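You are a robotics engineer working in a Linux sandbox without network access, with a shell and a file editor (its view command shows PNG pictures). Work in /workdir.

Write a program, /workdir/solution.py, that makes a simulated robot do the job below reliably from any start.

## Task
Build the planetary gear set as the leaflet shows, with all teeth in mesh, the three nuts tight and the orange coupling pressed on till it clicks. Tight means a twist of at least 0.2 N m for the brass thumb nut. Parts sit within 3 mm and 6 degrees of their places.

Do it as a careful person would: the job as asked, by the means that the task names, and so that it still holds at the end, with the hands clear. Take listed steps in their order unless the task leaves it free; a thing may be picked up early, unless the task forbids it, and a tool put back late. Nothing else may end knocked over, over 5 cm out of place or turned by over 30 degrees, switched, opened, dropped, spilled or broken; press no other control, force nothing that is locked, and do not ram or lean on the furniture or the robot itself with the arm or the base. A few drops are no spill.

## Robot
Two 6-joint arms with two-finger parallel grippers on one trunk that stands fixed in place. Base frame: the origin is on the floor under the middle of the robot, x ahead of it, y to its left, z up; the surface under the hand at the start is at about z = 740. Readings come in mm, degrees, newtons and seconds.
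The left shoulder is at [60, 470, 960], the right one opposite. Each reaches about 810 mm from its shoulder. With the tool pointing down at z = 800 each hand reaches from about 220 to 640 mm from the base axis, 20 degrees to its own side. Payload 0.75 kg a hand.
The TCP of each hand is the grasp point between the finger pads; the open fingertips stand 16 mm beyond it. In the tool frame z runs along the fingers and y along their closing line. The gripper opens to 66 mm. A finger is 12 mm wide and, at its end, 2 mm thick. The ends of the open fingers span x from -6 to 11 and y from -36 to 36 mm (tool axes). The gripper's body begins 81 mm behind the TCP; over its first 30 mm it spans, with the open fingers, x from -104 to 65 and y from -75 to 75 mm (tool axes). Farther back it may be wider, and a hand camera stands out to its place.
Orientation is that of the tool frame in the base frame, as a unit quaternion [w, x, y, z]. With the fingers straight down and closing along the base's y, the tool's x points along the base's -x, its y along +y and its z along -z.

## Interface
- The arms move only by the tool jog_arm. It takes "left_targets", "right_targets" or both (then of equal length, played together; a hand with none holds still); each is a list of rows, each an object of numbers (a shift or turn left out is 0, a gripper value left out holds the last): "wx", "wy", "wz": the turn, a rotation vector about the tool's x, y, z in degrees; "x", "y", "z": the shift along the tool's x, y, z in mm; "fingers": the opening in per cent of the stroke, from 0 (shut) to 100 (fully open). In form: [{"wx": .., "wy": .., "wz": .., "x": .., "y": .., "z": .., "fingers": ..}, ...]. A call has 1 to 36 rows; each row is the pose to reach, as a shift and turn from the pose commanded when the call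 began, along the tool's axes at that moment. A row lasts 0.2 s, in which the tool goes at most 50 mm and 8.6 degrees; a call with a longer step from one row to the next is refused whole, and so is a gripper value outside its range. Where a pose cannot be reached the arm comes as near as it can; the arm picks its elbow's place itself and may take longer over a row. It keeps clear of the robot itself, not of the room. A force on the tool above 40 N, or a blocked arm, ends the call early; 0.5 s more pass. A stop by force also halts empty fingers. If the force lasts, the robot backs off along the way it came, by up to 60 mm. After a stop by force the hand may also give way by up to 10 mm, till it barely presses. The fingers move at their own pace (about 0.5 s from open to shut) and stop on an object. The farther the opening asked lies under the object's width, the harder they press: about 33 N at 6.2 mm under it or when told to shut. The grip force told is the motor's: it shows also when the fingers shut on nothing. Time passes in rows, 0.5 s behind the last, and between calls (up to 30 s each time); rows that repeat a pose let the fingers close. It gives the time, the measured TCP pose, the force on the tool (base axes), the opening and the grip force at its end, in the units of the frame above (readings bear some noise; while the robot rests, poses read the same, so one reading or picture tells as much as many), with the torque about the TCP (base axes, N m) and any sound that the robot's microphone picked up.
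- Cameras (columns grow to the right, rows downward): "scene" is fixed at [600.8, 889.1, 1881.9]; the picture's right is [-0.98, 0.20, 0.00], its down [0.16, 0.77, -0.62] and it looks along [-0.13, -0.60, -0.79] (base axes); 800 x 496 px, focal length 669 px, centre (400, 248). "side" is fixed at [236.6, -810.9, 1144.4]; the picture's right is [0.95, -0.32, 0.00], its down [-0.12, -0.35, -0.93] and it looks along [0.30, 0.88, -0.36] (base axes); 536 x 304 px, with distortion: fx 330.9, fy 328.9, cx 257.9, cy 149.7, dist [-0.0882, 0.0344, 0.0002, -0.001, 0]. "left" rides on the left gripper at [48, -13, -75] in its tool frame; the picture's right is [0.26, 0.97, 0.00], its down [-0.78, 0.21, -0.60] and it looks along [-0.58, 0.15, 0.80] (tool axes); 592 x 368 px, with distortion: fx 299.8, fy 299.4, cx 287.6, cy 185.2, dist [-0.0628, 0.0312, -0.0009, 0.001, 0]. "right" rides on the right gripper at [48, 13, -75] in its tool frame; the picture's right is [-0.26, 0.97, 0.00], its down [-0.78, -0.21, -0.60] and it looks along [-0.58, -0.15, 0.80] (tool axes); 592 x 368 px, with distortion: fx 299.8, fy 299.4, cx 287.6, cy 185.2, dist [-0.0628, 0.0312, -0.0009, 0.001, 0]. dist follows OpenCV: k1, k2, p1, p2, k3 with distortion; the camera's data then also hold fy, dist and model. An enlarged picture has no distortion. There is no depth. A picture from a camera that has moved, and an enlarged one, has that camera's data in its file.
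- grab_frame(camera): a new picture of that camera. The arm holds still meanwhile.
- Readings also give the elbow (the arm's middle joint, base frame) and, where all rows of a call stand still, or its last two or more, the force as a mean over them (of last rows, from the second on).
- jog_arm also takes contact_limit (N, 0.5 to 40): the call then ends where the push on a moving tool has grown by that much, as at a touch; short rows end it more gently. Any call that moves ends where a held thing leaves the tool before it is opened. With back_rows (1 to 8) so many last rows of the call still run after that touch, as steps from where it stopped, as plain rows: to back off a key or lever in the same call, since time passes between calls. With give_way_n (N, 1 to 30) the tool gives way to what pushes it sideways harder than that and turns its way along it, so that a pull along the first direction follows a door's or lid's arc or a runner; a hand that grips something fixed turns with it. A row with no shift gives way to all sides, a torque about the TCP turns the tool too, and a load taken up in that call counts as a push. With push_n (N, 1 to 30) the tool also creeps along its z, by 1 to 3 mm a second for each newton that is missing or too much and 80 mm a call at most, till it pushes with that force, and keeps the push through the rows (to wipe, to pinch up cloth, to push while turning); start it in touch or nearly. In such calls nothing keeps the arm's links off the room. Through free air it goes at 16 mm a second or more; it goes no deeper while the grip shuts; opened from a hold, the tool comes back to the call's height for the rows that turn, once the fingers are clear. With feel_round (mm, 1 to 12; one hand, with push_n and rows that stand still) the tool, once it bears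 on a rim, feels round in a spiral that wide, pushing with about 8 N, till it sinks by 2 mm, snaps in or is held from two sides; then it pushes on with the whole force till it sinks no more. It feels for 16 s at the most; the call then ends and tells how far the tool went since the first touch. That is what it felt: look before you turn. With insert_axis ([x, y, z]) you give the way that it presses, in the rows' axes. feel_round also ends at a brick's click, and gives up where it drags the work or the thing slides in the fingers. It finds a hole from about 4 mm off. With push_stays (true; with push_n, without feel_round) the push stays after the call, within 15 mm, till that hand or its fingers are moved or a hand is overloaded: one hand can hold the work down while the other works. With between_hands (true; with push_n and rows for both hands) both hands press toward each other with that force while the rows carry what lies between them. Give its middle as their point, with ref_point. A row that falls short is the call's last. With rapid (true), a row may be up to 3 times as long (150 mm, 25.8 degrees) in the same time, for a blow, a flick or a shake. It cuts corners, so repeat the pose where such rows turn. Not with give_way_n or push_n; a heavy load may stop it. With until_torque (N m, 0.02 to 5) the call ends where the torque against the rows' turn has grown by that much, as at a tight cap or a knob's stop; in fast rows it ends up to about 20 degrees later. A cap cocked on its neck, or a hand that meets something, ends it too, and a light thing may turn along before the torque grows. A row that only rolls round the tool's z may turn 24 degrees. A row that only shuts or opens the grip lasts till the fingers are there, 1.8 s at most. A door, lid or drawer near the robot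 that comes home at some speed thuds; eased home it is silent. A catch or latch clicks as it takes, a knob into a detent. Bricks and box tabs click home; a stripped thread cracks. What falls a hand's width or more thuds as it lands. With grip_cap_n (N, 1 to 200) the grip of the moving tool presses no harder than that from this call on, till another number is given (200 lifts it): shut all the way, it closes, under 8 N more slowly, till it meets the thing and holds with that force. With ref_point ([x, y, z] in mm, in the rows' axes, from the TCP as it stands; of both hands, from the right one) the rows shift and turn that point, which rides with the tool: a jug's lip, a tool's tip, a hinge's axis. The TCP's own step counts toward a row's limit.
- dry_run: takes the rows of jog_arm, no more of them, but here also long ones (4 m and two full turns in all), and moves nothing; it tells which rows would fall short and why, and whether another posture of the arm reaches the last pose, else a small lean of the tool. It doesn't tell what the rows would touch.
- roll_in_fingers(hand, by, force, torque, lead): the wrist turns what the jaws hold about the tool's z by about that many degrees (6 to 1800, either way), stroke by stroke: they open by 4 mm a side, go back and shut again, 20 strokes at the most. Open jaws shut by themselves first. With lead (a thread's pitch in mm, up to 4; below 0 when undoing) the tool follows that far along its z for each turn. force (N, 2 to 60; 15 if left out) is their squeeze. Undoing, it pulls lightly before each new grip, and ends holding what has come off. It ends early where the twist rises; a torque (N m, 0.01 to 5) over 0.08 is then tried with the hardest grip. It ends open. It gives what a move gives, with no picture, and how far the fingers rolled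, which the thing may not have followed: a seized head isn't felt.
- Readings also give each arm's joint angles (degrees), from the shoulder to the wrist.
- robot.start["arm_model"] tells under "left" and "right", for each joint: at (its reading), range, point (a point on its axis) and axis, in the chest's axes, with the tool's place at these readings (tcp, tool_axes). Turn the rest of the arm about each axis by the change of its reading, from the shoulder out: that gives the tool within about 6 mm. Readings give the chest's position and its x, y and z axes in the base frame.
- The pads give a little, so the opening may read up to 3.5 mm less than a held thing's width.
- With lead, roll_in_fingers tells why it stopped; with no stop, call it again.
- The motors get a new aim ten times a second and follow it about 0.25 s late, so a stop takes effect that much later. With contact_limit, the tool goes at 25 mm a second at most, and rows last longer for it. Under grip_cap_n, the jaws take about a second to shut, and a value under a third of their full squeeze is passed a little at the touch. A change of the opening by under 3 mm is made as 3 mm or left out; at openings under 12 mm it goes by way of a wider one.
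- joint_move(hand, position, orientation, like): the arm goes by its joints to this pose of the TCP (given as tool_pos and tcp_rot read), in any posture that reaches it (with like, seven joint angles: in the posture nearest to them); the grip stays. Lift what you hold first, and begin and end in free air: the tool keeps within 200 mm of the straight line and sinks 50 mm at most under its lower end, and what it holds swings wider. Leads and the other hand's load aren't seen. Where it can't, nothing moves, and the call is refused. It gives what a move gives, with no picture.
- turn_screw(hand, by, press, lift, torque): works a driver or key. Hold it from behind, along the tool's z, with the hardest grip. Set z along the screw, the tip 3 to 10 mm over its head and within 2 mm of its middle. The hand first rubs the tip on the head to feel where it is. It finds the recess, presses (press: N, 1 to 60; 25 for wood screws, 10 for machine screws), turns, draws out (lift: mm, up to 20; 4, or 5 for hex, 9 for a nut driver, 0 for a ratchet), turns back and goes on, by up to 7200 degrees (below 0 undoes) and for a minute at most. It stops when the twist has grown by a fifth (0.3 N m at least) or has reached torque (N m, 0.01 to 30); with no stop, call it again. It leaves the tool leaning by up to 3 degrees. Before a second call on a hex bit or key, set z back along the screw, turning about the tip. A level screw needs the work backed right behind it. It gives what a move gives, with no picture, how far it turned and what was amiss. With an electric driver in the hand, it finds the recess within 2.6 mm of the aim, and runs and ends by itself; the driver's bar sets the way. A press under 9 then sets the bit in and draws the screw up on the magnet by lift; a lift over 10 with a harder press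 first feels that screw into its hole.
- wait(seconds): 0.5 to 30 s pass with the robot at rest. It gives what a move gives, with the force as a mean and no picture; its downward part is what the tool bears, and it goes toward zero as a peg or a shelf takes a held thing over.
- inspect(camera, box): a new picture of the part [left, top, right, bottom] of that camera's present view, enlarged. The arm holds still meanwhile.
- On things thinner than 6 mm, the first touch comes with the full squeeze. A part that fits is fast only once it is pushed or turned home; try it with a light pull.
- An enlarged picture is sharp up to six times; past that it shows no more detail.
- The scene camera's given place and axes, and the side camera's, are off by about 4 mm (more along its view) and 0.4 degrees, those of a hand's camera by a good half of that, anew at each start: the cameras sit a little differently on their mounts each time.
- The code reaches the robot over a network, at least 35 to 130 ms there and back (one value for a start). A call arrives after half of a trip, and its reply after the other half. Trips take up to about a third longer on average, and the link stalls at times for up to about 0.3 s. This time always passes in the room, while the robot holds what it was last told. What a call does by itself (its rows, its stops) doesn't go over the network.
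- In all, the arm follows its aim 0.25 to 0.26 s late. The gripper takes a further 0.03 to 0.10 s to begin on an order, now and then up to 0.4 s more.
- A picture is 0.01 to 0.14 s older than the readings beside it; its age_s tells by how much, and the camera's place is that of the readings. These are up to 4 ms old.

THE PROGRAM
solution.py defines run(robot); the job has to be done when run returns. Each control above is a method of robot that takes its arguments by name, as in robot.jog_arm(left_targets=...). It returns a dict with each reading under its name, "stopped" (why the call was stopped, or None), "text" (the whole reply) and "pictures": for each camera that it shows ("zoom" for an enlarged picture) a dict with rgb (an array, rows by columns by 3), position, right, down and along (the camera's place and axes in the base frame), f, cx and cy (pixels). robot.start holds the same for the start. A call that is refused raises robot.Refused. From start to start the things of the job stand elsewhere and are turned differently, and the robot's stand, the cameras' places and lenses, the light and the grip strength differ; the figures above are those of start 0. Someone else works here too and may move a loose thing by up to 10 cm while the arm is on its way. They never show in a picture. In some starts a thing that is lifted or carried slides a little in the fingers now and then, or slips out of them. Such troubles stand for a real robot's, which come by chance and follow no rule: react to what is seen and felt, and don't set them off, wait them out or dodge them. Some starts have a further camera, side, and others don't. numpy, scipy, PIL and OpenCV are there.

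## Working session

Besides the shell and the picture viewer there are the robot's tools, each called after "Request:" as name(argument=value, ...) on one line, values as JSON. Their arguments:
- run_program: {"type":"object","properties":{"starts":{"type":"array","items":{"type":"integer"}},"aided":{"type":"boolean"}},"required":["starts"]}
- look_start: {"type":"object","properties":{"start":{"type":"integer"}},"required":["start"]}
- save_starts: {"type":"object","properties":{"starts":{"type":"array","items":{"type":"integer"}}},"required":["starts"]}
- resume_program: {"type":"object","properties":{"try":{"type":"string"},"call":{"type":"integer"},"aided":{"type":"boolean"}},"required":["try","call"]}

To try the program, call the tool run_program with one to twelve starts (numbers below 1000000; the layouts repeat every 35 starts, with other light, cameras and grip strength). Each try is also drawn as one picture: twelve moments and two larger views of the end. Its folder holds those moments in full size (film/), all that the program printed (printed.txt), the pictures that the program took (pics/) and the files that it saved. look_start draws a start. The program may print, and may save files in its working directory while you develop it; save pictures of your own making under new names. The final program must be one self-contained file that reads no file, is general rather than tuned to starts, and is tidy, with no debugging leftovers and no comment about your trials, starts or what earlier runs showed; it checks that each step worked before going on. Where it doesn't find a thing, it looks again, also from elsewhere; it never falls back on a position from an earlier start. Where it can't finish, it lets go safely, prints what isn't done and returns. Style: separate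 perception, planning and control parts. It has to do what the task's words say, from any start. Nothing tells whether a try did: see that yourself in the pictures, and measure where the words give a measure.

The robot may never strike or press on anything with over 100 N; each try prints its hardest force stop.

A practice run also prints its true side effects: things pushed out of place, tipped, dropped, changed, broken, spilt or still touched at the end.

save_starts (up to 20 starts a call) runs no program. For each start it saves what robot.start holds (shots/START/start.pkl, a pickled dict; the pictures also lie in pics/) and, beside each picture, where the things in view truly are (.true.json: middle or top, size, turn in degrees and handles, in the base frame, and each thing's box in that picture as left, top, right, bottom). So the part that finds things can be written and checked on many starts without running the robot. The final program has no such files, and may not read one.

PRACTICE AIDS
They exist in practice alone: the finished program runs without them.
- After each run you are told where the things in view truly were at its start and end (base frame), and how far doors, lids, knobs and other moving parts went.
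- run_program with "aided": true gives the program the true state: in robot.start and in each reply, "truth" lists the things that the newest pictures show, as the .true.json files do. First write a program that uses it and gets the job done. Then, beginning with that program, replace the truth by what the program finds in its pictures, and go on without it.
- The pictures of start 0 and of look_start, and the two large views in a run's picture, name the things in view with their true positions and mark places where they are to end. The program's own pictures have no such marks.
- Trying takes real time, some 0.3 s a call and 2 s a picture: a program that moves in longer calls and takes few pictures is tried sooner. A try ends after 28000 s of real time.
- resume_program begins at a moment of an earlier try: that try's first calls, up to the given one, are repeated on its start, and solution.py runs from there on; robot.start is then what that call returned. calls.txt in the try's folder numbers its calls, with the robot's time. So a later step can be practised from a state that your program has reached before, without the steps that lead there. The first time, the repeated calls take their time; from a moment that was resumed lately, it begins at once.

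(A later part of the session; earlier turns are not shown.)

Request:
run_program(starts=[16,18])

```text
start 16: the program ran to its end; ended at 1661 s after 1528 calls; force stops 0; side effects: none; picture: runs/037_start16/film.png
truly, at the start (base frame, mm): gear housing middle [484.0, -35.0, 790.0], turned -84.0 degrees; large bearing middle [300.0, -51.0, 746.0], turned -62.0 degrees; planet carrier middle [548.0, 226.0, 767.0], turned -94.0 degrees; planet pin middle [362.0, 16.0, 756.0], turned 2.0 degrees; bronze bush middle [358.0, -119.0, 749.0], turned 72.0 degrees; planet gear middle [649.0, 316.0, 748.0], turned 17.0 degrees; planet pin middle [368.0, -27.0, 756.0], turned -103.0 degrees; bronze bush middle [475.0, 247.0, 749.0], turned -155.0 degrees; planet gear middle [475.0, 332.0, 748.0], turned 4.0 degrees; planet pin middle [259.0, 190.0, 756.0], turned -40.0 degrees; bronze bush middle [284.0, 89.0, 749.0], turned 88.0 degrees; planet gear middle [360.0, 224.0, 748.0], turned -44.0 degrees; ring gear middle [509.0, -230.0, 749.0], turned -89.0 degrees; sun gear shaft middle [272.0, 22.0, 775.0], turned -61.0 degrees; carrier top middle [608.0, -378.0, 745.0], turned -114.0 degrees; housing cover middle [336.0, -247.0, 756.0], turned -70.0 degrees
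truly, at the end (base frame, mm): gear housing middle [484.0, -35.0, 790.0], turned -84.0 degrees; large bearing middle [300.0, -51.0, 746.0], turned -62.0 degrees; planet carrier middle [548.0, 226.0, 767.0], turned -94.0 degrees; planet pin middle [362.0, 16.0, 756.0], turned 2.0 degrees; bronze bush middle [358.0, -119.0, 749.0], turned 72.0 degrees; planet gear middle [649.0, 316.0, 748.0], turned 17.0 degrees; planet pin middle [368.0, -27.0, 756.0], turned -103.0 degrees; bronze bush middle [475.0, 247.0, 749.0], turned -155.0 degrees; planet gear middle [475.0, 332.0, 748.0], turned 4.0 degrees; planet pin middle [259.0, 190.0, 756.0], turned -40.0 degrees; bronze bush middle [284.0, 89.0, 749.0], turned 88.0 degrees; planet gear middle [360.0, 224.0, 748.0], turned -44.0 degrees; ring gear middle [509.0, -230.0, 749.0], turned -89.0 degrees; sun gear shaft middle [272.0, 22.0, 775.0], turned -61.0 degrees; carrier top middle [608.0, -378.0, 745.0], turned -114.0 degrees; housing cover middle [336.0, -247.0, 756.0], turned -70.0 degrees
Stopping: stop asked.
Not mounted: large bearing, planet carrier, planet pin, bronze bush, planet gear, ring gear, sun gear shaft, carrier top, housing cover, small bearing, thumb nut, orange coupling.

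start 18: the program ran to its end; ended at 1504 s after 1353 calls; force stops 0; side effects: none; picture: runs/037_start18/film.png
truly, at the start (base frame, mm): gear housing middle [609.0, 64.0, 790.0], turned 144.0 degrees; large bearing middle [475.0, 354.0, 746.0], turned -152.0 degrees; planet carrier middle [762.0, 246.0, 762.0], turned 105.0 degrees; planet pin middle [443.0, 164.0, 756.0], turned -67.0 degrees; bronze bush middle [577.0, 393.0, 749.0], turned -127.0 degrees; planet gear middle [409.0, -5.0, 748.0], turned 143.0 degrees; planet pin middle [458.0, 2.0, 756.0], turned 112.0 degrees; bronze bush middle [524.0, 244.0, 749.0], turned 127.0 degrees; planet gear middle [414.0, 250.0, 748.0], turned -159.0 degrees; planet pin middle [469.0, 228.0, 756.0], turned -171.0 degrees; bronze bush middle [503.0, 470.0, 749.0], turned 151.0 degrees; planet gear middle [402.0, 396.0, 748.0], turned 101.0 degrees; ring gear middle [617.0, -150.0, 749.0], turned -93.0 degrees; sun gear shaft middle [581.0, 265.0, 775.0], turned -11.0 degrees; carrier top middle [655.0, -318.0, 745.0], turned 148.0 degrees; housing cover middle [453.0, -148.0, 756.0], turned -87.0 degrees
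truly, at the end (base frame, mm): gear housing middle [609.0, 64.0, 790.0], turned 144.0 degrees; large bearing middle [475.0, 354.0, 746.0], turned -152.0 degrees; planet carrier middle [762.0, 246.0, 762.0], turned 105.0 degrees; planet pin middle [443.0, 164.0, 756.0], turned -67.0 degrees; bronze bush middle [577.0, 393.0, 749.0], turned -127.0 degrees; planet gear middle [409.0, -5.0, 748.0], turned 143.0 degrees; planet pin middle [458.0, 2.0, 756.0], turned 112.0 degrees; bronze bush middle [524.0, 244.0, 749.0], turned 127.0 degrees; planet gear middle [414.0, 250.0, 748.0], turned -159.0 degrees; planet pin middle [469.0, 228.0, 756.0], turned -171.0 degrees; bronze bush middle [503.0, 470.0, 749.0], turned 151.0 degrees; planet gear middle [402.0, 396.0, 748.0], turned 101.0 degrees; ring gear middle [617.0, -150.0, 749.0], turned -93.0 degrees; sun gear shaft middle [581.0, 265.0, 775.0], turned -11.0 degrees; carrier top middle [655.0, -318.0, 745.0], turned 148.0 degrees; housing cover middle [453.0, -148.0, 756.0], turned -87.0 degrees
Stopping: stop asked.
Not mounted: large bearing, planet carrier, planet pin, bronze bush, planet gear, ring gear, sun gear shaft, carrier top, housing cover, small bearing, thumb nut, orange coupling.
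```

```bash
cd /workdir; ls; ls runs | tail -5; wc -l src/* dev/*; grep -c . runs/037_start16/log.txt; head -80 runs/037_start16/log.txt
```

```text
__pycache__
dev
pics
runs
shots
solution.py
src
start0
v
036_start25
036_start34
036_start9
037_start16
037_start18
   117 src/a_geometry.py
    98 src/b_kinematics.py
   155 src/c_shape.py
   166 src/d_parts.py
   201 src/e_fit.py
    42 src/f_calib.py
   123 src/g_find.py
   154 src/h_bench.py
   299 src/i_plan.py
   120 src/j_arm.py
   326 src/k_hand.py
   206 src/l_job.py
    70 dev/b.py
    46 dev/base0.py
     4 dev/build.sh
    45 dev/cal.py
  2007 dev/core.py
   377 dev/fc.py
   274 dev/fitcore.py
    59 dev/h_collect.py
    12 dev/h_common.py
    76 dev/h_main.py
     1 dev/h_opt.py
   183 dev/h_phys.py
    25 dev/h_state.py
    39 dev/hous.py
    60 dev/hous_fit.pkl
   948 dev/hous_fit2.pkl
    24 dev/kin0.py
  2021 dev/lib.py
   670 dev/lib_old.py
     7 dev/lint.py
    72 dev/meas.pkl
    54 dev/meas.py
     3 dev/mk.sh
    14 dev/montage.py
    20 dev/off.py
    18 dev/plan_view.py
    10 dev/plot.py
     5 dev/r1.py
    32 dev/r10.py
     4 dev/r2.py
    16 dev/r3.py
    14 dev/r4.py
    28 dev/r5.py
    22 dev/r6.py
    12 dev/r6a.py
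    10 dev/r7.py
    20 dev/r8.py
     4 dev/r8a.py
    21 dev/r9.py
    36 dev/s1.py
     9 dev/sheet.py
     8 dev/show.py
     8 dev/stats.py
    11 dev/stitch.py
     5 dev/t.py
    33 dev/t1.py
    11 dev/t2.py
    14 dev/t3.py
    14 dev/t4.py
    27 dev/t5.py
    11 dev/tile.py
    14 dev/tools.py
  9535 total
1299
   6   13.9 housing fit 0.87 n64 (474 -44) -87
   6   13.9 housing fit 0.33 n216 (662 -220) -171
   8   17.6 housing fit 0.76 n282 (478 -44) -87
   8   17.6 housing fit 0.28 n294 (696 -190) -23
  10   21.9 housing fit 0.73 n278 (484 -48) -87
  12   25.3 housing fit 0.71 n298 (482 -45) -86
  14   28.8 housing fit 0.77 n258 (481 -42) -85
  16   34.4 housing fit 0.71 n286 (482 -41) -85
  18   39.0 housing fit 0.70 n263 (482 -42) -85
  22   45.1 identify (238 498) a14055 r173 None  | sun gear shaft 0.23 n131 parts block 0.20 n86 carrier top 0.17 n178 1.6s
  23   45.1 identify (548 187) a12083 r160 parts block [-0.5, 0.5] | planet carrier 0.61 n226 parts block 0.55 n69 carrier top 0.48 n181 1.8s
  24   45.1 identify (332 598) a10061 r152 None  | orange coupling 0.27 n108 sun gear shaft 0.25 n128 parts block 0.25 n67 1.1s
  25   45.1 identify (775 503) a6304 r123 None  | parts block 0.34 n28 planet gear 0.32 n58 orange coupling 0.22 n83 1.0s
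  26   45.1 identify (545 228) a1584 r47 planet carrier [-0.20000000298023224, 0.3400000035762787] | planet carrier 0.60 n226 planet pin 0.47 n82 bronze bush 0.39 n98 1.3s
  27   45.1 identify (232 326) a1228 r91 None  | planet pin 0.25 n32 planet gear 0.21 n36 orange coupling 0.17 n52 0.7s
  28   45.1 identify (644 313) a1116 r27 planet gear [-0.12999999523162842, 0.25999999046325684] | planet gear 0.75 n83 planet pin 0.34 n78 thumb nut 0.30 n80 0.5s
  29   45.1 identify (470 330) a1016 r26 planet gear [-0.029999999329447746, 0.07999999821186066] | planet gear 0.76 n86 thumb nut 0.29 n80 planet pin 0.25 n82 0.4s
  30   45.1 identify (358 224) a814 r25 planet gear [-0.05000000074505806, 0.14000000059604645] | planet gear 0.72 n89 bronze bush 0.31 n106 sun gear shaft 0.30 n137 0.4s
  31   45.1 identify (471 245) a583 r19 bronze bush [0.2199999988079071, -0.3799999952316284] | bronze bush 0.61 n98 planet pin 0.43 n82 planet gear 0.31 n86 0.6s
  32   45.1 identify (785 422) a557 r29 None  | planet pin 0.30 n77 bronze bush 0.22 n99 thumb nut 0.21 n80 0.4s
  33   45.1 identify (284 92) a499 r19 bronze bush [0.019999999552965164, -0.23000000417232513] | bronze bush 0.61 n100 planet pin 0.43 n82 thumb nut 0.30 n80 0.5s
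  34   45.1 identify (258 189) a148 r11 planet pin [-0.14000000059604645, 0.20999999344348907] | planet pin 0.56 n82 thumb nut 0.19 n63 bronze bush 0.16 n102 0.3s
  35   45.1 identify (511 175) a74 r12 None  | sun gear shaft 0.21 n133 planet pin 0.18 n82 bronze bush 0.14 n99 0.5s
  36   45.1 identify (515 227) a41 r7 None  | planet pin 0.24 n72 bronze bush 0.20 n96 thumb nut 0.17 n76 0.3s
  37   45.1 identify (521 286) a36 r6 None  | planet pin 0.20 n82 thumb nut 0.16 n80 bronze bush 0.16 n99 0.2s
  37   45.1 scanned left (316 250) missing 10
  40   62.1 identify (201 77) a11648 r130 None  | sun gear shaft 0.36 n115 orange coupling 0.25 n107 housing cover 0.21 n119 1.2s
  41   62.1 identify (231 191) a2513 r98 None  | planet pin 0.70 n81 parts block 0.31 n43 orange coupling 0.30 n61 1.3s
  42   62.1 identify (660 -196) a1214 r74 None  | thumb nut 0.38 n38 orange coupling 0.24 n73 planet gear 0.24 n80 0.7s
  43   62.1 identify (445 153) a813 r23 thumb nut [0.09000000357627869, -0.6499999761581421] | thumb nut 0.60 n80 planet gear 0.29 n86 planet pin 0.23 n83 0.5s
  44   62.1 identify (511 155) a551 r74 None  | planet pin 0.41 n82 bronze bush 0.31 n99 thumb nut 0.23 n80 1.0s
  44   62.1 scanned left (330 262) missing 10
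  47   70.8 identify (778 496) a3064 r109 None  | ring gear 0.42 n50 parts block 0.35 n35 thumb nut 0.34 n16 1.1s
  48   70.8 identify (515 152) a592 r74 None  | planet pin 0.41 n82 bronze bush 0.33 n99 sun gear shaft 0.23 n131 1.3s
  49   70.8 identify (523 278) a110 r16 None  | planet pin 0.19 n82 orange coupling 0.16 n106 thumb nut 0.15 n80 0.8s
  49   70.8 scanned left (466 350) missing 10
  52   77.0 identify (797 465) a9300 r121 None  | ring gear 0.44 n79 carrier top 0.23 n178 parts block 0.23 n53 1.4s
  53   77.0 identify (493 -244) a8033 r136 ring gear [-0.12999999523162842, 0.23999999463558197] | ring gear 0.72 n132 orange coupling 0.41 n55 sun gear shaft 0.32 n121 1.0s
  54   77.0 identify (220 157) a4752 r99 None  | large bearing 0.29 n164 planet gear 0.28 n85 orange coupling 0.27 n41 1.2s
  55   77.0 identify (802 425) a820 r58 None  | planet pin 0.29 n78 orange coupling 0.26 n106 thumb nut 0.21 n80 0.5s
  56   77.0 identify (514 136) a465 r58 None  | planet pin 0.37 n82 bronze bush 0.33 n98 thumb nut 0.21 n80 1.4s
  57   77.0 identify (717 457) a339 r18 None  | planet gear 0.12 n84 bronze bush 0.12 n99 planet pin 0.11 n80 0.5s
  58   77.0 identify (563 -212) a98 r11 None  | bronze bush 0.30 n50 planet pin 0.28 n66 planet gear 0.27 n47 0.4s
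  59   77.0 identify (517 210) a41 r9 None  | thumb nut 0.17 n77 bronze bush 0.15 n99 planet pin 0.11 n83 0.3s
  59   77.0 scanned left (442 280) missing 9
  62   87.3 identify (702 -87) a24518 r181 None  | carrier top 0.29 n177 parts block 0.28 n82 housing cover 0.25 n214 1.2s
  63   87.3 identify (347 -241) a8503 r124 housing cover [-0.36000001430511475, 0.12999999523162842] | housing cover 0.68 n158 ring gear 0.55 n97 orange coupling 0.37 n100 0.9s
  64   87.3 identify (357 -117) a647 r22 None  | bronze bush 0.51 n99 planet gear 0.35 n83 planet pin 0.32 n79 0.5s
  65   87.3 identify (366 -33) a417 r19 planet pin [-0.11999999731779099, 0.20999999344348907] | planet pin 0.68 n82 thumb nut 0.20 n80 bronze bush 0.19 n99 0.5s
  66   87.3 identify (361 11) a382 r18 planet pin [-0.12999999523162842, 0.2199999988079071] | planet pin 0.69 n83 bronze bush 0.20 n99 thumb nut 0.20 n80 0.5s
  67   87.3 identify (511 131) a372 r53 None  | planet pin 0.37 n82 bronze bush 0.34 n99 thumb nut 0.24 n80 1.0s
  68   87.3 identify (558 -204) a157 r16 None  | bronze bush 0.43 n56 thumb nut 0.34 n31 planet pin 0.32 n62 0.2s
  69   87.3 identify (515 197) a77 r15 None  | orange coupling 0.17 n106 thumb nut 0.13 n80 planet gear 0.13 n79 0.6s
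  69   87.3 scanned left (402 218) missing 7
  72   97.4 identify (441 595) a19285 r173 None  | parts block 0.27 n86 sun gear shaft 0.26 n128 planet carrier 0.25 n227 1.0s
  73   97.4 identify (718 105) a15047 r165 None  | sun gear shaft 0.42 n92 carrier top 0.30 n151 parts block 0.25 n84 0.8s
  74   97.4 identify (667 -56) a3121 r111 None  | sun gear shaft 0.48 n40 planet gear 0.45 n73 thumb nut 0.41 n71 0.9s
  75   97.4 identify (485 663) a2095 r175 None  | planet pin 0.36 n78 orange coupling 0.35 n107 thumb nut 0.34 n80 0.8s
  76   97.4 identify (510 157) a599 r76 None  | thumb nut 0.54 n80 planet pin 0.39 n80 planet gear 0.36 n80 0.9s
  77   97.4 identify (518 279) a116 r15 None  | planet pin 0.21 n83 orange coupling 0.20 n98 planet gear 0.18 n85 0.7s
  78   97.4 identify (560 -207) a50 r6 None  | thumb nut 0.30 n30 planet pin 0.17 n76 bronze bush 0.13 n99 0.1s
  78   97.4 scanned left (277 305) missing 7
  81  106.2 identify (706 102) a13036 r153 None  | sun gear shaft 0.42 n47 carrier top 0.28 n159 planet carrier 0.27 n208 0.9s
  82  106.2 identify (450 571) a9222 r144 None  | orange coupling 0.37 n80 parts block 0.31 n47 sun gear shaft 0.30 n53 1.5s
  83  106.2 identify (616 562) a1448 r91 None  | planet pin 0.34 n17 planet gear 0.31 n32 sun gear shaft 0.19 n29 0.8s
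  84  106.2 identify (355 107) a901 r25 thumb nut [0.09000000357627869, -0.6499999761581421] | thumb nut 0.60 n80 planet gear 0.32 n85 planet pin 0.26 n83 0.6s
  85  106.2 identify (506 114) a258 r34 None  | bronze bush 0.33 n99 planet pin 0.29 n78 sun gear shaft 0.18 n128 0.8s
  85  106.2 scanned left (243 272) missing 7
  88  114.5 identify (371 593) a8713 r140 None  | parts block 0.31 n60 orange coupling 0.28 n108 carrier top 0.22 n164 1.0s
  89  114.5 identify (267 14) a1377 r77 sun gear shaft [-0.019999999552965164, 0.10000000149011612] | sun gear shaft 0.70 n129 planet pin 0.62 n82 orange coupling 0.56 n23 0.7s
  90  114.5 identify (507 140) a626 r65 None  | planet pin 0.41 n83 bronze bush 0.31 n99 thumb nut 0.20 n80 1.1s
  91  114.5 identify (513 221) a119 r14 None  | planet pin 0.27 n77 sun gear shaft 0.22 n130 planet gear 0.19 n78 0.7s
  92  114.5 identify (520 285) a42 r6 None  | thumb nut 0.18 n80 bronze bush 0.17 n99 planet pin 0.17 n82 0.2s
  92  114.5 scanned left (272 210) missing 6
  95  121.7 identify (409 573) a4523 r110 None  | thumb nut 0.42 n54 parts block 0.39 n52 orange coupling 0.25 n105 1.1s
  96  121.7 identify (489 587) a3249 r96 None  | planet gear 0.38 n33 orange coupling 0.33 n40 carrier top 0.32 n86 1.2s
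  97  121.7 identify (299 -50) a1836 r36 large bearing [-0.10000000149011612, 0.20999999344348907] | large bearing 0.68 n181 orange coupling 0.54 n107 planet pin 0.38 n83 0.9s
  98  121.7 identify (508 115) a358 r41 None  | planet pin 0.35 n82 bronze bush 0.35 n98 thumb nut 0.22 n80 1.1s
  99  121.7 identify (514 201) a302 r33 None  | planet pin 0.41 n68 planet gear 0.30 n19 thumb nut 0.29 n35 0.6s
 100  121.7 identify (523 280) a120 r14 None  | thumb nut 0.19 n75 planet pin 0.19 n82 orange coupling 0.15 n101 0.6s
```

```bash
cd /workdir; cat src/a_geometry.py src/b_kinematics.py src/c_shape.py
```

```text
"""Builds the planetary gear set with two soft arms and their hand cameras.

Parts of the file: geometry, the parts' shapes, perception, planning, control, and the job itself.
Lengths are in mm and angles in degrees unless a name says otherwise. A pose is a 4 x 4 matrix.
"""
import collections
import functools
import itertools
import math

import cv2
import numpy as np
from scipy.spatial import ConvexHull, cKDTree
from scipy.spatial.transform import Rotation

cv2.setNumThreads(1)

# ======================================================================== geometry

UP = np.array([0.0, 0.0, 1.0])


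def turn(vector):
    """Rotation matrix of a rotation vector given in degrees."""
    return cv2.Rodrigues(np.radians(np.asarray(vector, float)))[0]


def turn_vector(matrix):
    """Rotation vector, in degrees, of a rotation matrix."""
    return Rotation.from_matrix(matrix).as_rotvec(degrees=True)


def about_x(angle):
    return turn([angle, 0, 0])


def about_y(angle):
    return turn([0, angle, 0])


def about_z(angle):
    return turn([0, 0, angle])


def pose(rotation=None, position=(0, 0, 0)):
    matrix = np.eye(4)
    if rotation is not None:
        matrix[:3, :3] = rotation
    matrix[:3, 3] = position
    return matrix


def inverse(matrix):
    return pose(matrix[:3, :3].T, -matrix[:3, :3].T @ matrix[:3, 3])


def apply(matrix, points):
    return np.asarray(points, float) @ matrix[:3, :3].T + matrix[:3, 3]


def shifted(matrix, by):
    return pose(matrix[:3, :3], matrix[:3, 3] + by)


def twist_pose(twist):
    """Pose of a shift and a rotation vector, given as six numbers."""
    return pose(turn(twist[3:]), twist[:3])


def pose_twist(matrix):
    return np.r_[matrix[:3, 3], turn_vector(matrix[:3, :3])]


def unit(vector):
    vector = np.asarray(vector, float)
    return vector / max(np.linalg.norm(vector), 1e-9)


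def polar(radius, angle, z=0.0):
    return np.array([radius * math.cos(math.radians(angle)), radius * math.sin(math.radians(angle)), z])


def bearing_of(vector):
    return math.degrees(math.atan2(vector[1], vector[0]))


def yaw_of(matrix):
    return bearing_of(matrix[:3, 0])


def wrap(angle, period=360.0):
    return (angle + period / 2) % period - period / 2


def angle_between(a, b):
    return math.degrees(math.acos(np.clip(unit(a) @ unit(b), -1, 1)))


def aligning(a, b):
    """The smallest rotation that takes direction a to direction b."""
    return turn(unit(np.cross(a, b)) * angle_between(a, b))


def upright(position, yaw=0.0):
    return pose(about_z(yaw), position)


def ball(centre, radius):
    """Six points that span a ball."""
    return centre + radius * np.vstack([np.eye(3), -np.eye(3)])


def between(start, end, step=30.0, swing=6.0):
    """Poses from start to end, at most step and swing apart."""
    shift, rotation = end[:3, 3] - start[:3, 3], turn_vector(end[:3, :3] @ start[:3, :3].T)
    count = max(1, math.ceil(np.linalg.norm(shift) / step), math.ceil(np.linalg.norm(rotation) / swing))
    return [pose(turn(rotation * k) @ start[:3, :3], start[:3, 3] + shift * k) for k in np.arange(1, count + 1) / count]


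# ======================================================================== the arms' geometry

TABLE = 740.0
DOWN = np.diag([-1.0, 1.0, -1.0])                  # the tool with its fingers straight down
POINTING = np.array([[0, 0, 1.0], [0, 1, 0], [-1, 0, 0]])
SHOULDERS = {'left': np.array([60.0, 470.0, 960.0]), 'right': np.array([60.0, -470.0, 960.0])}
UPPER_ARM, FOREARM, HAND = np.array([59.55, 0.0, 300.0]), 300.0, 199.73
JOINT_LOW, JOINT_HIGH = np.array([-150, -90, 19, -120, 15, -165]), np.array([150, 67, 150, 120, 122, 165])
MOUNTS = {'left': twist_pose([47.79, -12.69, -74.18, -31.146, -23.974, 72.444]),      # the cameras, in the tool's frame
          'right': twist_pose([47.63, 12.66, -75.35, -25.665, -33.362, 100.802])}
STROKE, TIP = 66.0, 16.0                           # the gripper's opening; the fingertips beyond the TCP


def chain(side, joints):
    """The tool's pose at these joint angles, and a point on each joint's axis with its direction."""
    shoulder, waist = SHOULDERS[side], about_z(joints[0])
    upper = waist @ about_y(joints[1])
    elbow = shoulder + upper @ UPPER_ARM
    fore = upper @ about_y(joints[2] - 90) @ about_x(joints[3])
    wrist = elbow + fore[:, 0] * FOREARM
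    hand = fore @ about_y(joints[4]) @ about_x(joints[5])
    points = np.array([shoulder, shoulder, elbow, elbow, wrist, wrist])
    axes = np.array([UP, waist[:, 1], waist[:, 1], fore[:, 0], fore[:, 1], hand[:, 0]])
    return pose(hand @ POINTING, wrist + hand[:, 0] * HAND), points, axes


def solve_joints(side, tool):
    """Joint angles for a pose of the tool; beyond the arm's reach, those of the stretched arm."""
    x, y, z = tool[:3, 3] - tool[:3, 2] * HAND - SHOULDERS[side]
    upper, bend = math.hypot(*UPPER_ARM), math.atan2(UPPER_ARM[0], UPPER_ARM[2])
    span = min(max(math.hypot(x, y, z), 20.0), upper + FOREARM - 1e-6)
    lift = math.acos((upper ** 2 + span ** 2 - FOREARM ** 2) / (2 * upper * span)) + math.atan2(z, math.hypot(x, y))
    inner = math.acos((upper ** 2 + FOREARM ** 2 - span ** 2) / (2 * upper * FOREARM))
    arm = np.degrees([math.atan2(y, x), math.pi / 2 - bend - lift, math.pi - inner + bend])
    m = (about_z(arm[0]) @ about_y(arm[1] + arm[2] - 90)).T @ tool[:3, :3] @ POINTING.T
    wrist = [math.atan2(m[1, 0], -m[2, 0]), math.acos(min(max(m[0, 0], -1), 1)), math.atan2(m[0, 1], m[0, 2])]
    return np.r_[arm, np.degrees(wrist)]


def within_limits(joints):
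    return bool(np.all(joints > JOINT_LOW) and np.all(joints < JOINT_HIGH))


def shoulder_load(side, joints, weight=0.0):
    """The torque, in N m, with which the arm and a weight in its hand bear on the shoulder."""
    tool, points, _ = chain(side, joints)
    return np.array([points[2], points[4], tool[:3, 3]] - points[0]) @ polar(1, joints[0]) @ [9.2, 12.5, weight] / 1000


def leaning(heading, lean=0.0):
    """The tool with its camera's side away from heading and its fingers leaning toward heading."""
    return about_z(heading) @ about_y(-lean) @ DOWN


def twists_at(frame, points, axes):
    """Twists, in this frame, of turning by one degree about each of the axes."""
    shifts = np.radians(np.cross(axes, frame[:3, 3] - points))
    return np.hstack([shifts @ frame[:3, :3], axes @ frame[:3, :3]]).T


def twists_from(frame, other):
    """The matrix that takes a small twist in the other frame to the same motion in this frame."""
    shifts = np.vstack([frame[:3, :3].T @ other[:3, :3], np.zeros((3, 3))])
    return np.hstack([shifts, twists_at(frame, other[:3, 3], other[:3, :3].T)])


class ArmModel:
    """Where an arm's tool and camera truly are: errors of its base, its joints' zeros and its camera's mount."""

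    SPREAD = np.array([5, 5, 2, 0.4, 0.4, 0.4, 1, 1, 1.5, 3, 3, 3, 2, 2, 2, 0.25, 0.25, 0.25])

    def __init__(self, side):
        self.side = side
        self.adopt(np.zeros(18))

    def adopt(self, errors):
        shoulder = pose(position=SHOULDERS[self.side])
        self.errors, self.zeros = errors, errors[6:12]
        self.base = shoulder @ twist_pose(errors[:6]) @ inverse(shoulder)
        self.mount = MOUNTS[self.side] @ twist_pose(errors[12:])

    def tool(self, joints):
        return self.base @ chain(self.side, joints + self.zeros)[0]

    def joints_for(self, tool):
        return solve_joints(self.side, inverse(self.base) @ tool) - self.zeros

    def reaches(self, tool):
        return within_limits(solve_joints(self.side, inverse(self.base) @ tool)) and within_limits(self.joints_for(tool))

    def sensitivity(self, joints, frame):
        """How each error moves the camera, as twists in the given frame."""
        tool, points, axes = chain(self.side, joints + self.zeros)
        return np.hstack([twists_from(frame, pose(position=SHOULDERS[self.side])),
                          twists_at(frame, apply(self.base, points), axes @ self.base[:3, :3].T),
                          twists_from(frame, self.base @ tool @ self.mount)])


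# ======================================================================== the shapes of the parts and the gripper

class Shape:
    """What a thing looks like: its sharp edges, its round posts and the upright solids that it is made of."""

    def __init__(self):
        self.points, self.tangents = np.zeros((0, 3)), np.zeros((0, 3))
        self.posts, self.solids, self.slabs = [], [], []

    def _add(self, points, tangents):
        self.points, self.tangents = np.vstack([self.points, points]), np.vstack([self.tangents, tangents])
        return self

    def arc(self, radius, z, centre=(0, 0), start=0.0, end=360.0, count=32):
        angles = np.radians(start + (end - start) * (np.arange(count) + 0.5) / count)
        out = np.stack([np.cos(angles), np.sin(angles), 0 * angles], 1)
        return self._add(out * radius + [centre[0], centre[1], z], np.cross(UP, out))

    def arcs(self, *profile, count=32):
        for radius, z in profile:
            self.arc(radius, z, count=count)
        return self

    def line(self, a, b, count=6):
        a, b = np.asarray(a, float), np.asarray(b, float)
        return self._add(a + (np.arange(count)[:, None] + 0.5) / count * (b - a), np.tile(unit(b - a), (count, 1)))

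    def post(self, radius, low, high, centre=(0, 0), count=6):
        self.posts.append((centre[0], centre[1], radius, low, high, count))
        return self

    def solid(self, radius, low, high, centre=(0, 0), bore=0.0):
        self.solids.append((centre[0], centre[1], bore, radius, low, high))
        return self

    def slab(self, x0, x1, y0, y1, high):
        corners = [(x0, y0, high), (x1, y0, high), (x1, y1, high), (x0, y1, high)]
        for a, b in zip(corners, corners[1:] + corners[:1]):
            self.line(a, b, count=10)
        self.slabs.append((x0, x1, y0, y1, high))
        return self

    def include(self, other, where):
        """Takes in another shape that stands upright at this pose."""
        self._add(apply(where, other.points), other.tangents @ where[:3, :3].T)
        for x, y, radius, low, high, count in other.posts:
            self.post(radius, low + where[2, 3], high + where[2, 3], apply(where, [x, y, low]), count)
        for x, y, bore, radius, low, high in other.solids:
            self.solid(radius, low + where[2, 3], high + where[2, 3], apply(where, [x, y, low]), bore)
        return self

    def crown(self):
        """Points all over the tops of the solids and slabs."""
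        discs = [polar(ring, angle, high) + [x, y, 0] for x, y, bore, radius, _, high in self.solids
                 for ring in np.linspace(radius, bore, math.ceil((radius - bore) / 7) + 1)
                 for angle in np.linspace(0, 360, int(ring * 1.5) + 2)[1:]]
        flats = [(x, y, high) for x0, x1, y0, y1, high in self.slabs
                 for x in np.linspace(x0, x1, int((x1 - x0) / 8)) for y in np.linspace(y0, y1, int((y1 - y0) / 8))]
        return np.array(discs + flats)

    def faces(self):
        """Points well within the tops of the solids and slabs."""
        discs = [polar((radius + bore) / 2, angle, high) + [x, y, 0] for x, y, bore, radius, _, high in self.solids
                 for angle in np.linspace(0, 360, int(radius + bore) + 4)[1:]]
        flats = [(x, y, high) for x0, x1, y0, y1, high in self.slabs for x in np.linspace(x0 + 5, x1 - 5, 12) for y in (y0 + 5, y1 - 5)]
        return np.array(discs + flats)

    def hulls(self):
        """The corners of each solid and slab."""
        return ([np.array([polar(radius, angle, z) + [x, y, 0] for angle in range(0, 360, 20) for z in (low, high)])
                 for x, y, _, radius, low, high in self.solids]
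                + [np.array(list(itertools.product((x0, x1), (y0, y1), (0, high))), float) for x0, x1, y0, y1, high in self.slabs])

    def edges_from(self, eye):
        """Edge points and their tangents, with the posts' outlines as seen from eye."""
        points, tangents = [self.points], [self.tangents]
        for x, y, radius, low, high, count in self.posts:
            distance = math.hypot(eye[0] - x, eye[1] - y)
            spread = math.degrees(math.acos(min(radius / max(distance, 1e-6), 1.0)))
            for side in (-1, 1):
                foot = polar(radius, bearing_of([eye[0] - x, eye[1] - y]) + side * spread) + [x, y, 0]
                points.append(foot + np.outer(low + (high - low) * (np.arange(count) + 0.5) / count, UP))
                tangents.append(np.tile(UP, (count, 1)))
        return np.vstack(points), np.vstack(tangents)

    def hides(self, points, eye, margin=-0.25):
        """Which of the points (in this shape's frame) lie behind one of its solids."""
        if not self.solids:
            return np.zeros(len(points), bool)
        x, y, bore, radius, low, high = np.array(self.solids).T[:, :, None]
        ray = eye - points
        rise = np.where(np.abs(ray[:, 2]) < 1e-6, 1e-6, ray[:, 2])
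        first, last = (low - margin - points[:, 2]) / rise, (high + margin - points[:, 2]) / rise
        first, last = np.maximum(np.minimum(first, last), 0), np.minimum(np.maximum(first, last), 1)
        px, py = points[:, 0] - x, points[:, 1] - y
        closest = np.clip(-(px * ray[:, 0] + py * ray[:, 1]) / (ray[:, 0] ** 2 + ray[:, 1] ** 2 + 1e-9), first, last)

        def off_axis(t):
            return np.hypot(px + t * ray[:, 0], py + t * ray[:, 1])

        farthest = np.maximum(off_axis(first), off_axis(last))
        return ((first < last) & (off_axis(closest) < radius + margin) & (farthest > bore - margin)).any(0)


class Block:
    """A convex piece of the gripper, given by sections (z, least x, most x, least y, most y)."""

    def __init__(self, *sections):
        self.corners = np.array([(x, y, z) for z, x0, x1, y0, y1 in sections for x in (x0, x1) for y in (y0, y1)], float)
        self.planes = np.unique(ConvexHull(self.corners).equations.round(5), axis=0)

    def meets(self, points, rays, margin):
        """Which of the segments from the points along the rays come within margin of the block."""
        gap = points @ self.planes[:, :3].T + self.planes[:, 3] - margin
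        rate = np.broadcast_to(rays @ self.planes[:, :3].T, gap.shape)
        crossing = -gap / np.where(np.abs(rate) < 1e-9, 1e-9, rate)
        return np.where(rate <= -1e-9, crossing, 0).max(1, initial=0) < np.where(rate > -1e-9, crossing, 1).min(1, initial=1)


class Gripper:
    """The gripper at one opening, in the tool's frame."""

    FINGER = Block((TIP, -2, 8, 0, 2), (-39, -22, 20, 7, 25), (-54, -27, 29, 7, 27), (-81, -22, 24, 7, 27))
    BODY = Block((-81, -104, 65, -75, 75), (-150, -104, 65, -75, 75))
    CAMERA = Block((-64, 35, 68, -28, 28), (-90, 35, 68, -28, 28))
    PINCH = np.array([3.0, 0.0, TIP - 3])            # the middle of the fingertips' hold
    UNDERSIDE = np.array([(3, y, TIP) for y in (-25, 25)] + [(68, y, -64) for y in (-28, 28)]
                         + [(x, y, -81) for x in (-104, -48, 8, 65) for y in (-75, 0, 75)], float)

    def __init__(self, opening):
        self.opening = opening

    def fingers_meet(self, points, rays, margin):
        out = np.array([0, self.opening / 2, 0])
        return (self.FINGER.meets(points - out, rays, margin)
                | self.FINGER.meets(points * [1, -1, 1] - out, rays * [1, -1, 1], margin))

    def hides(self, points, eye):
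        return self.fingers_meet(points, eye - points, 0.8)

    def clearance(self, tool, points):
        """How far, in a few grades, the gripper stays from things that reach from the table up to these points."""
        points, down = apply(inverse(tool), points), -300 * tool[2, :3]
        headroom = apply(tool, self.UNDERSIDE[2:])[:, 2].min() - TABLE
        for margin in (7.0, 4.0, 2.0, 0.7):
            points = points[self.fingers_meet(points, down, margin) | self.BODY.meets(points, down, 2 * margin)
                            | self.CAMERA.meets(points, down, 2 * margin)]
            if not len(points) and headroom > 2 * margin:
                return margin
        return 0.0
```

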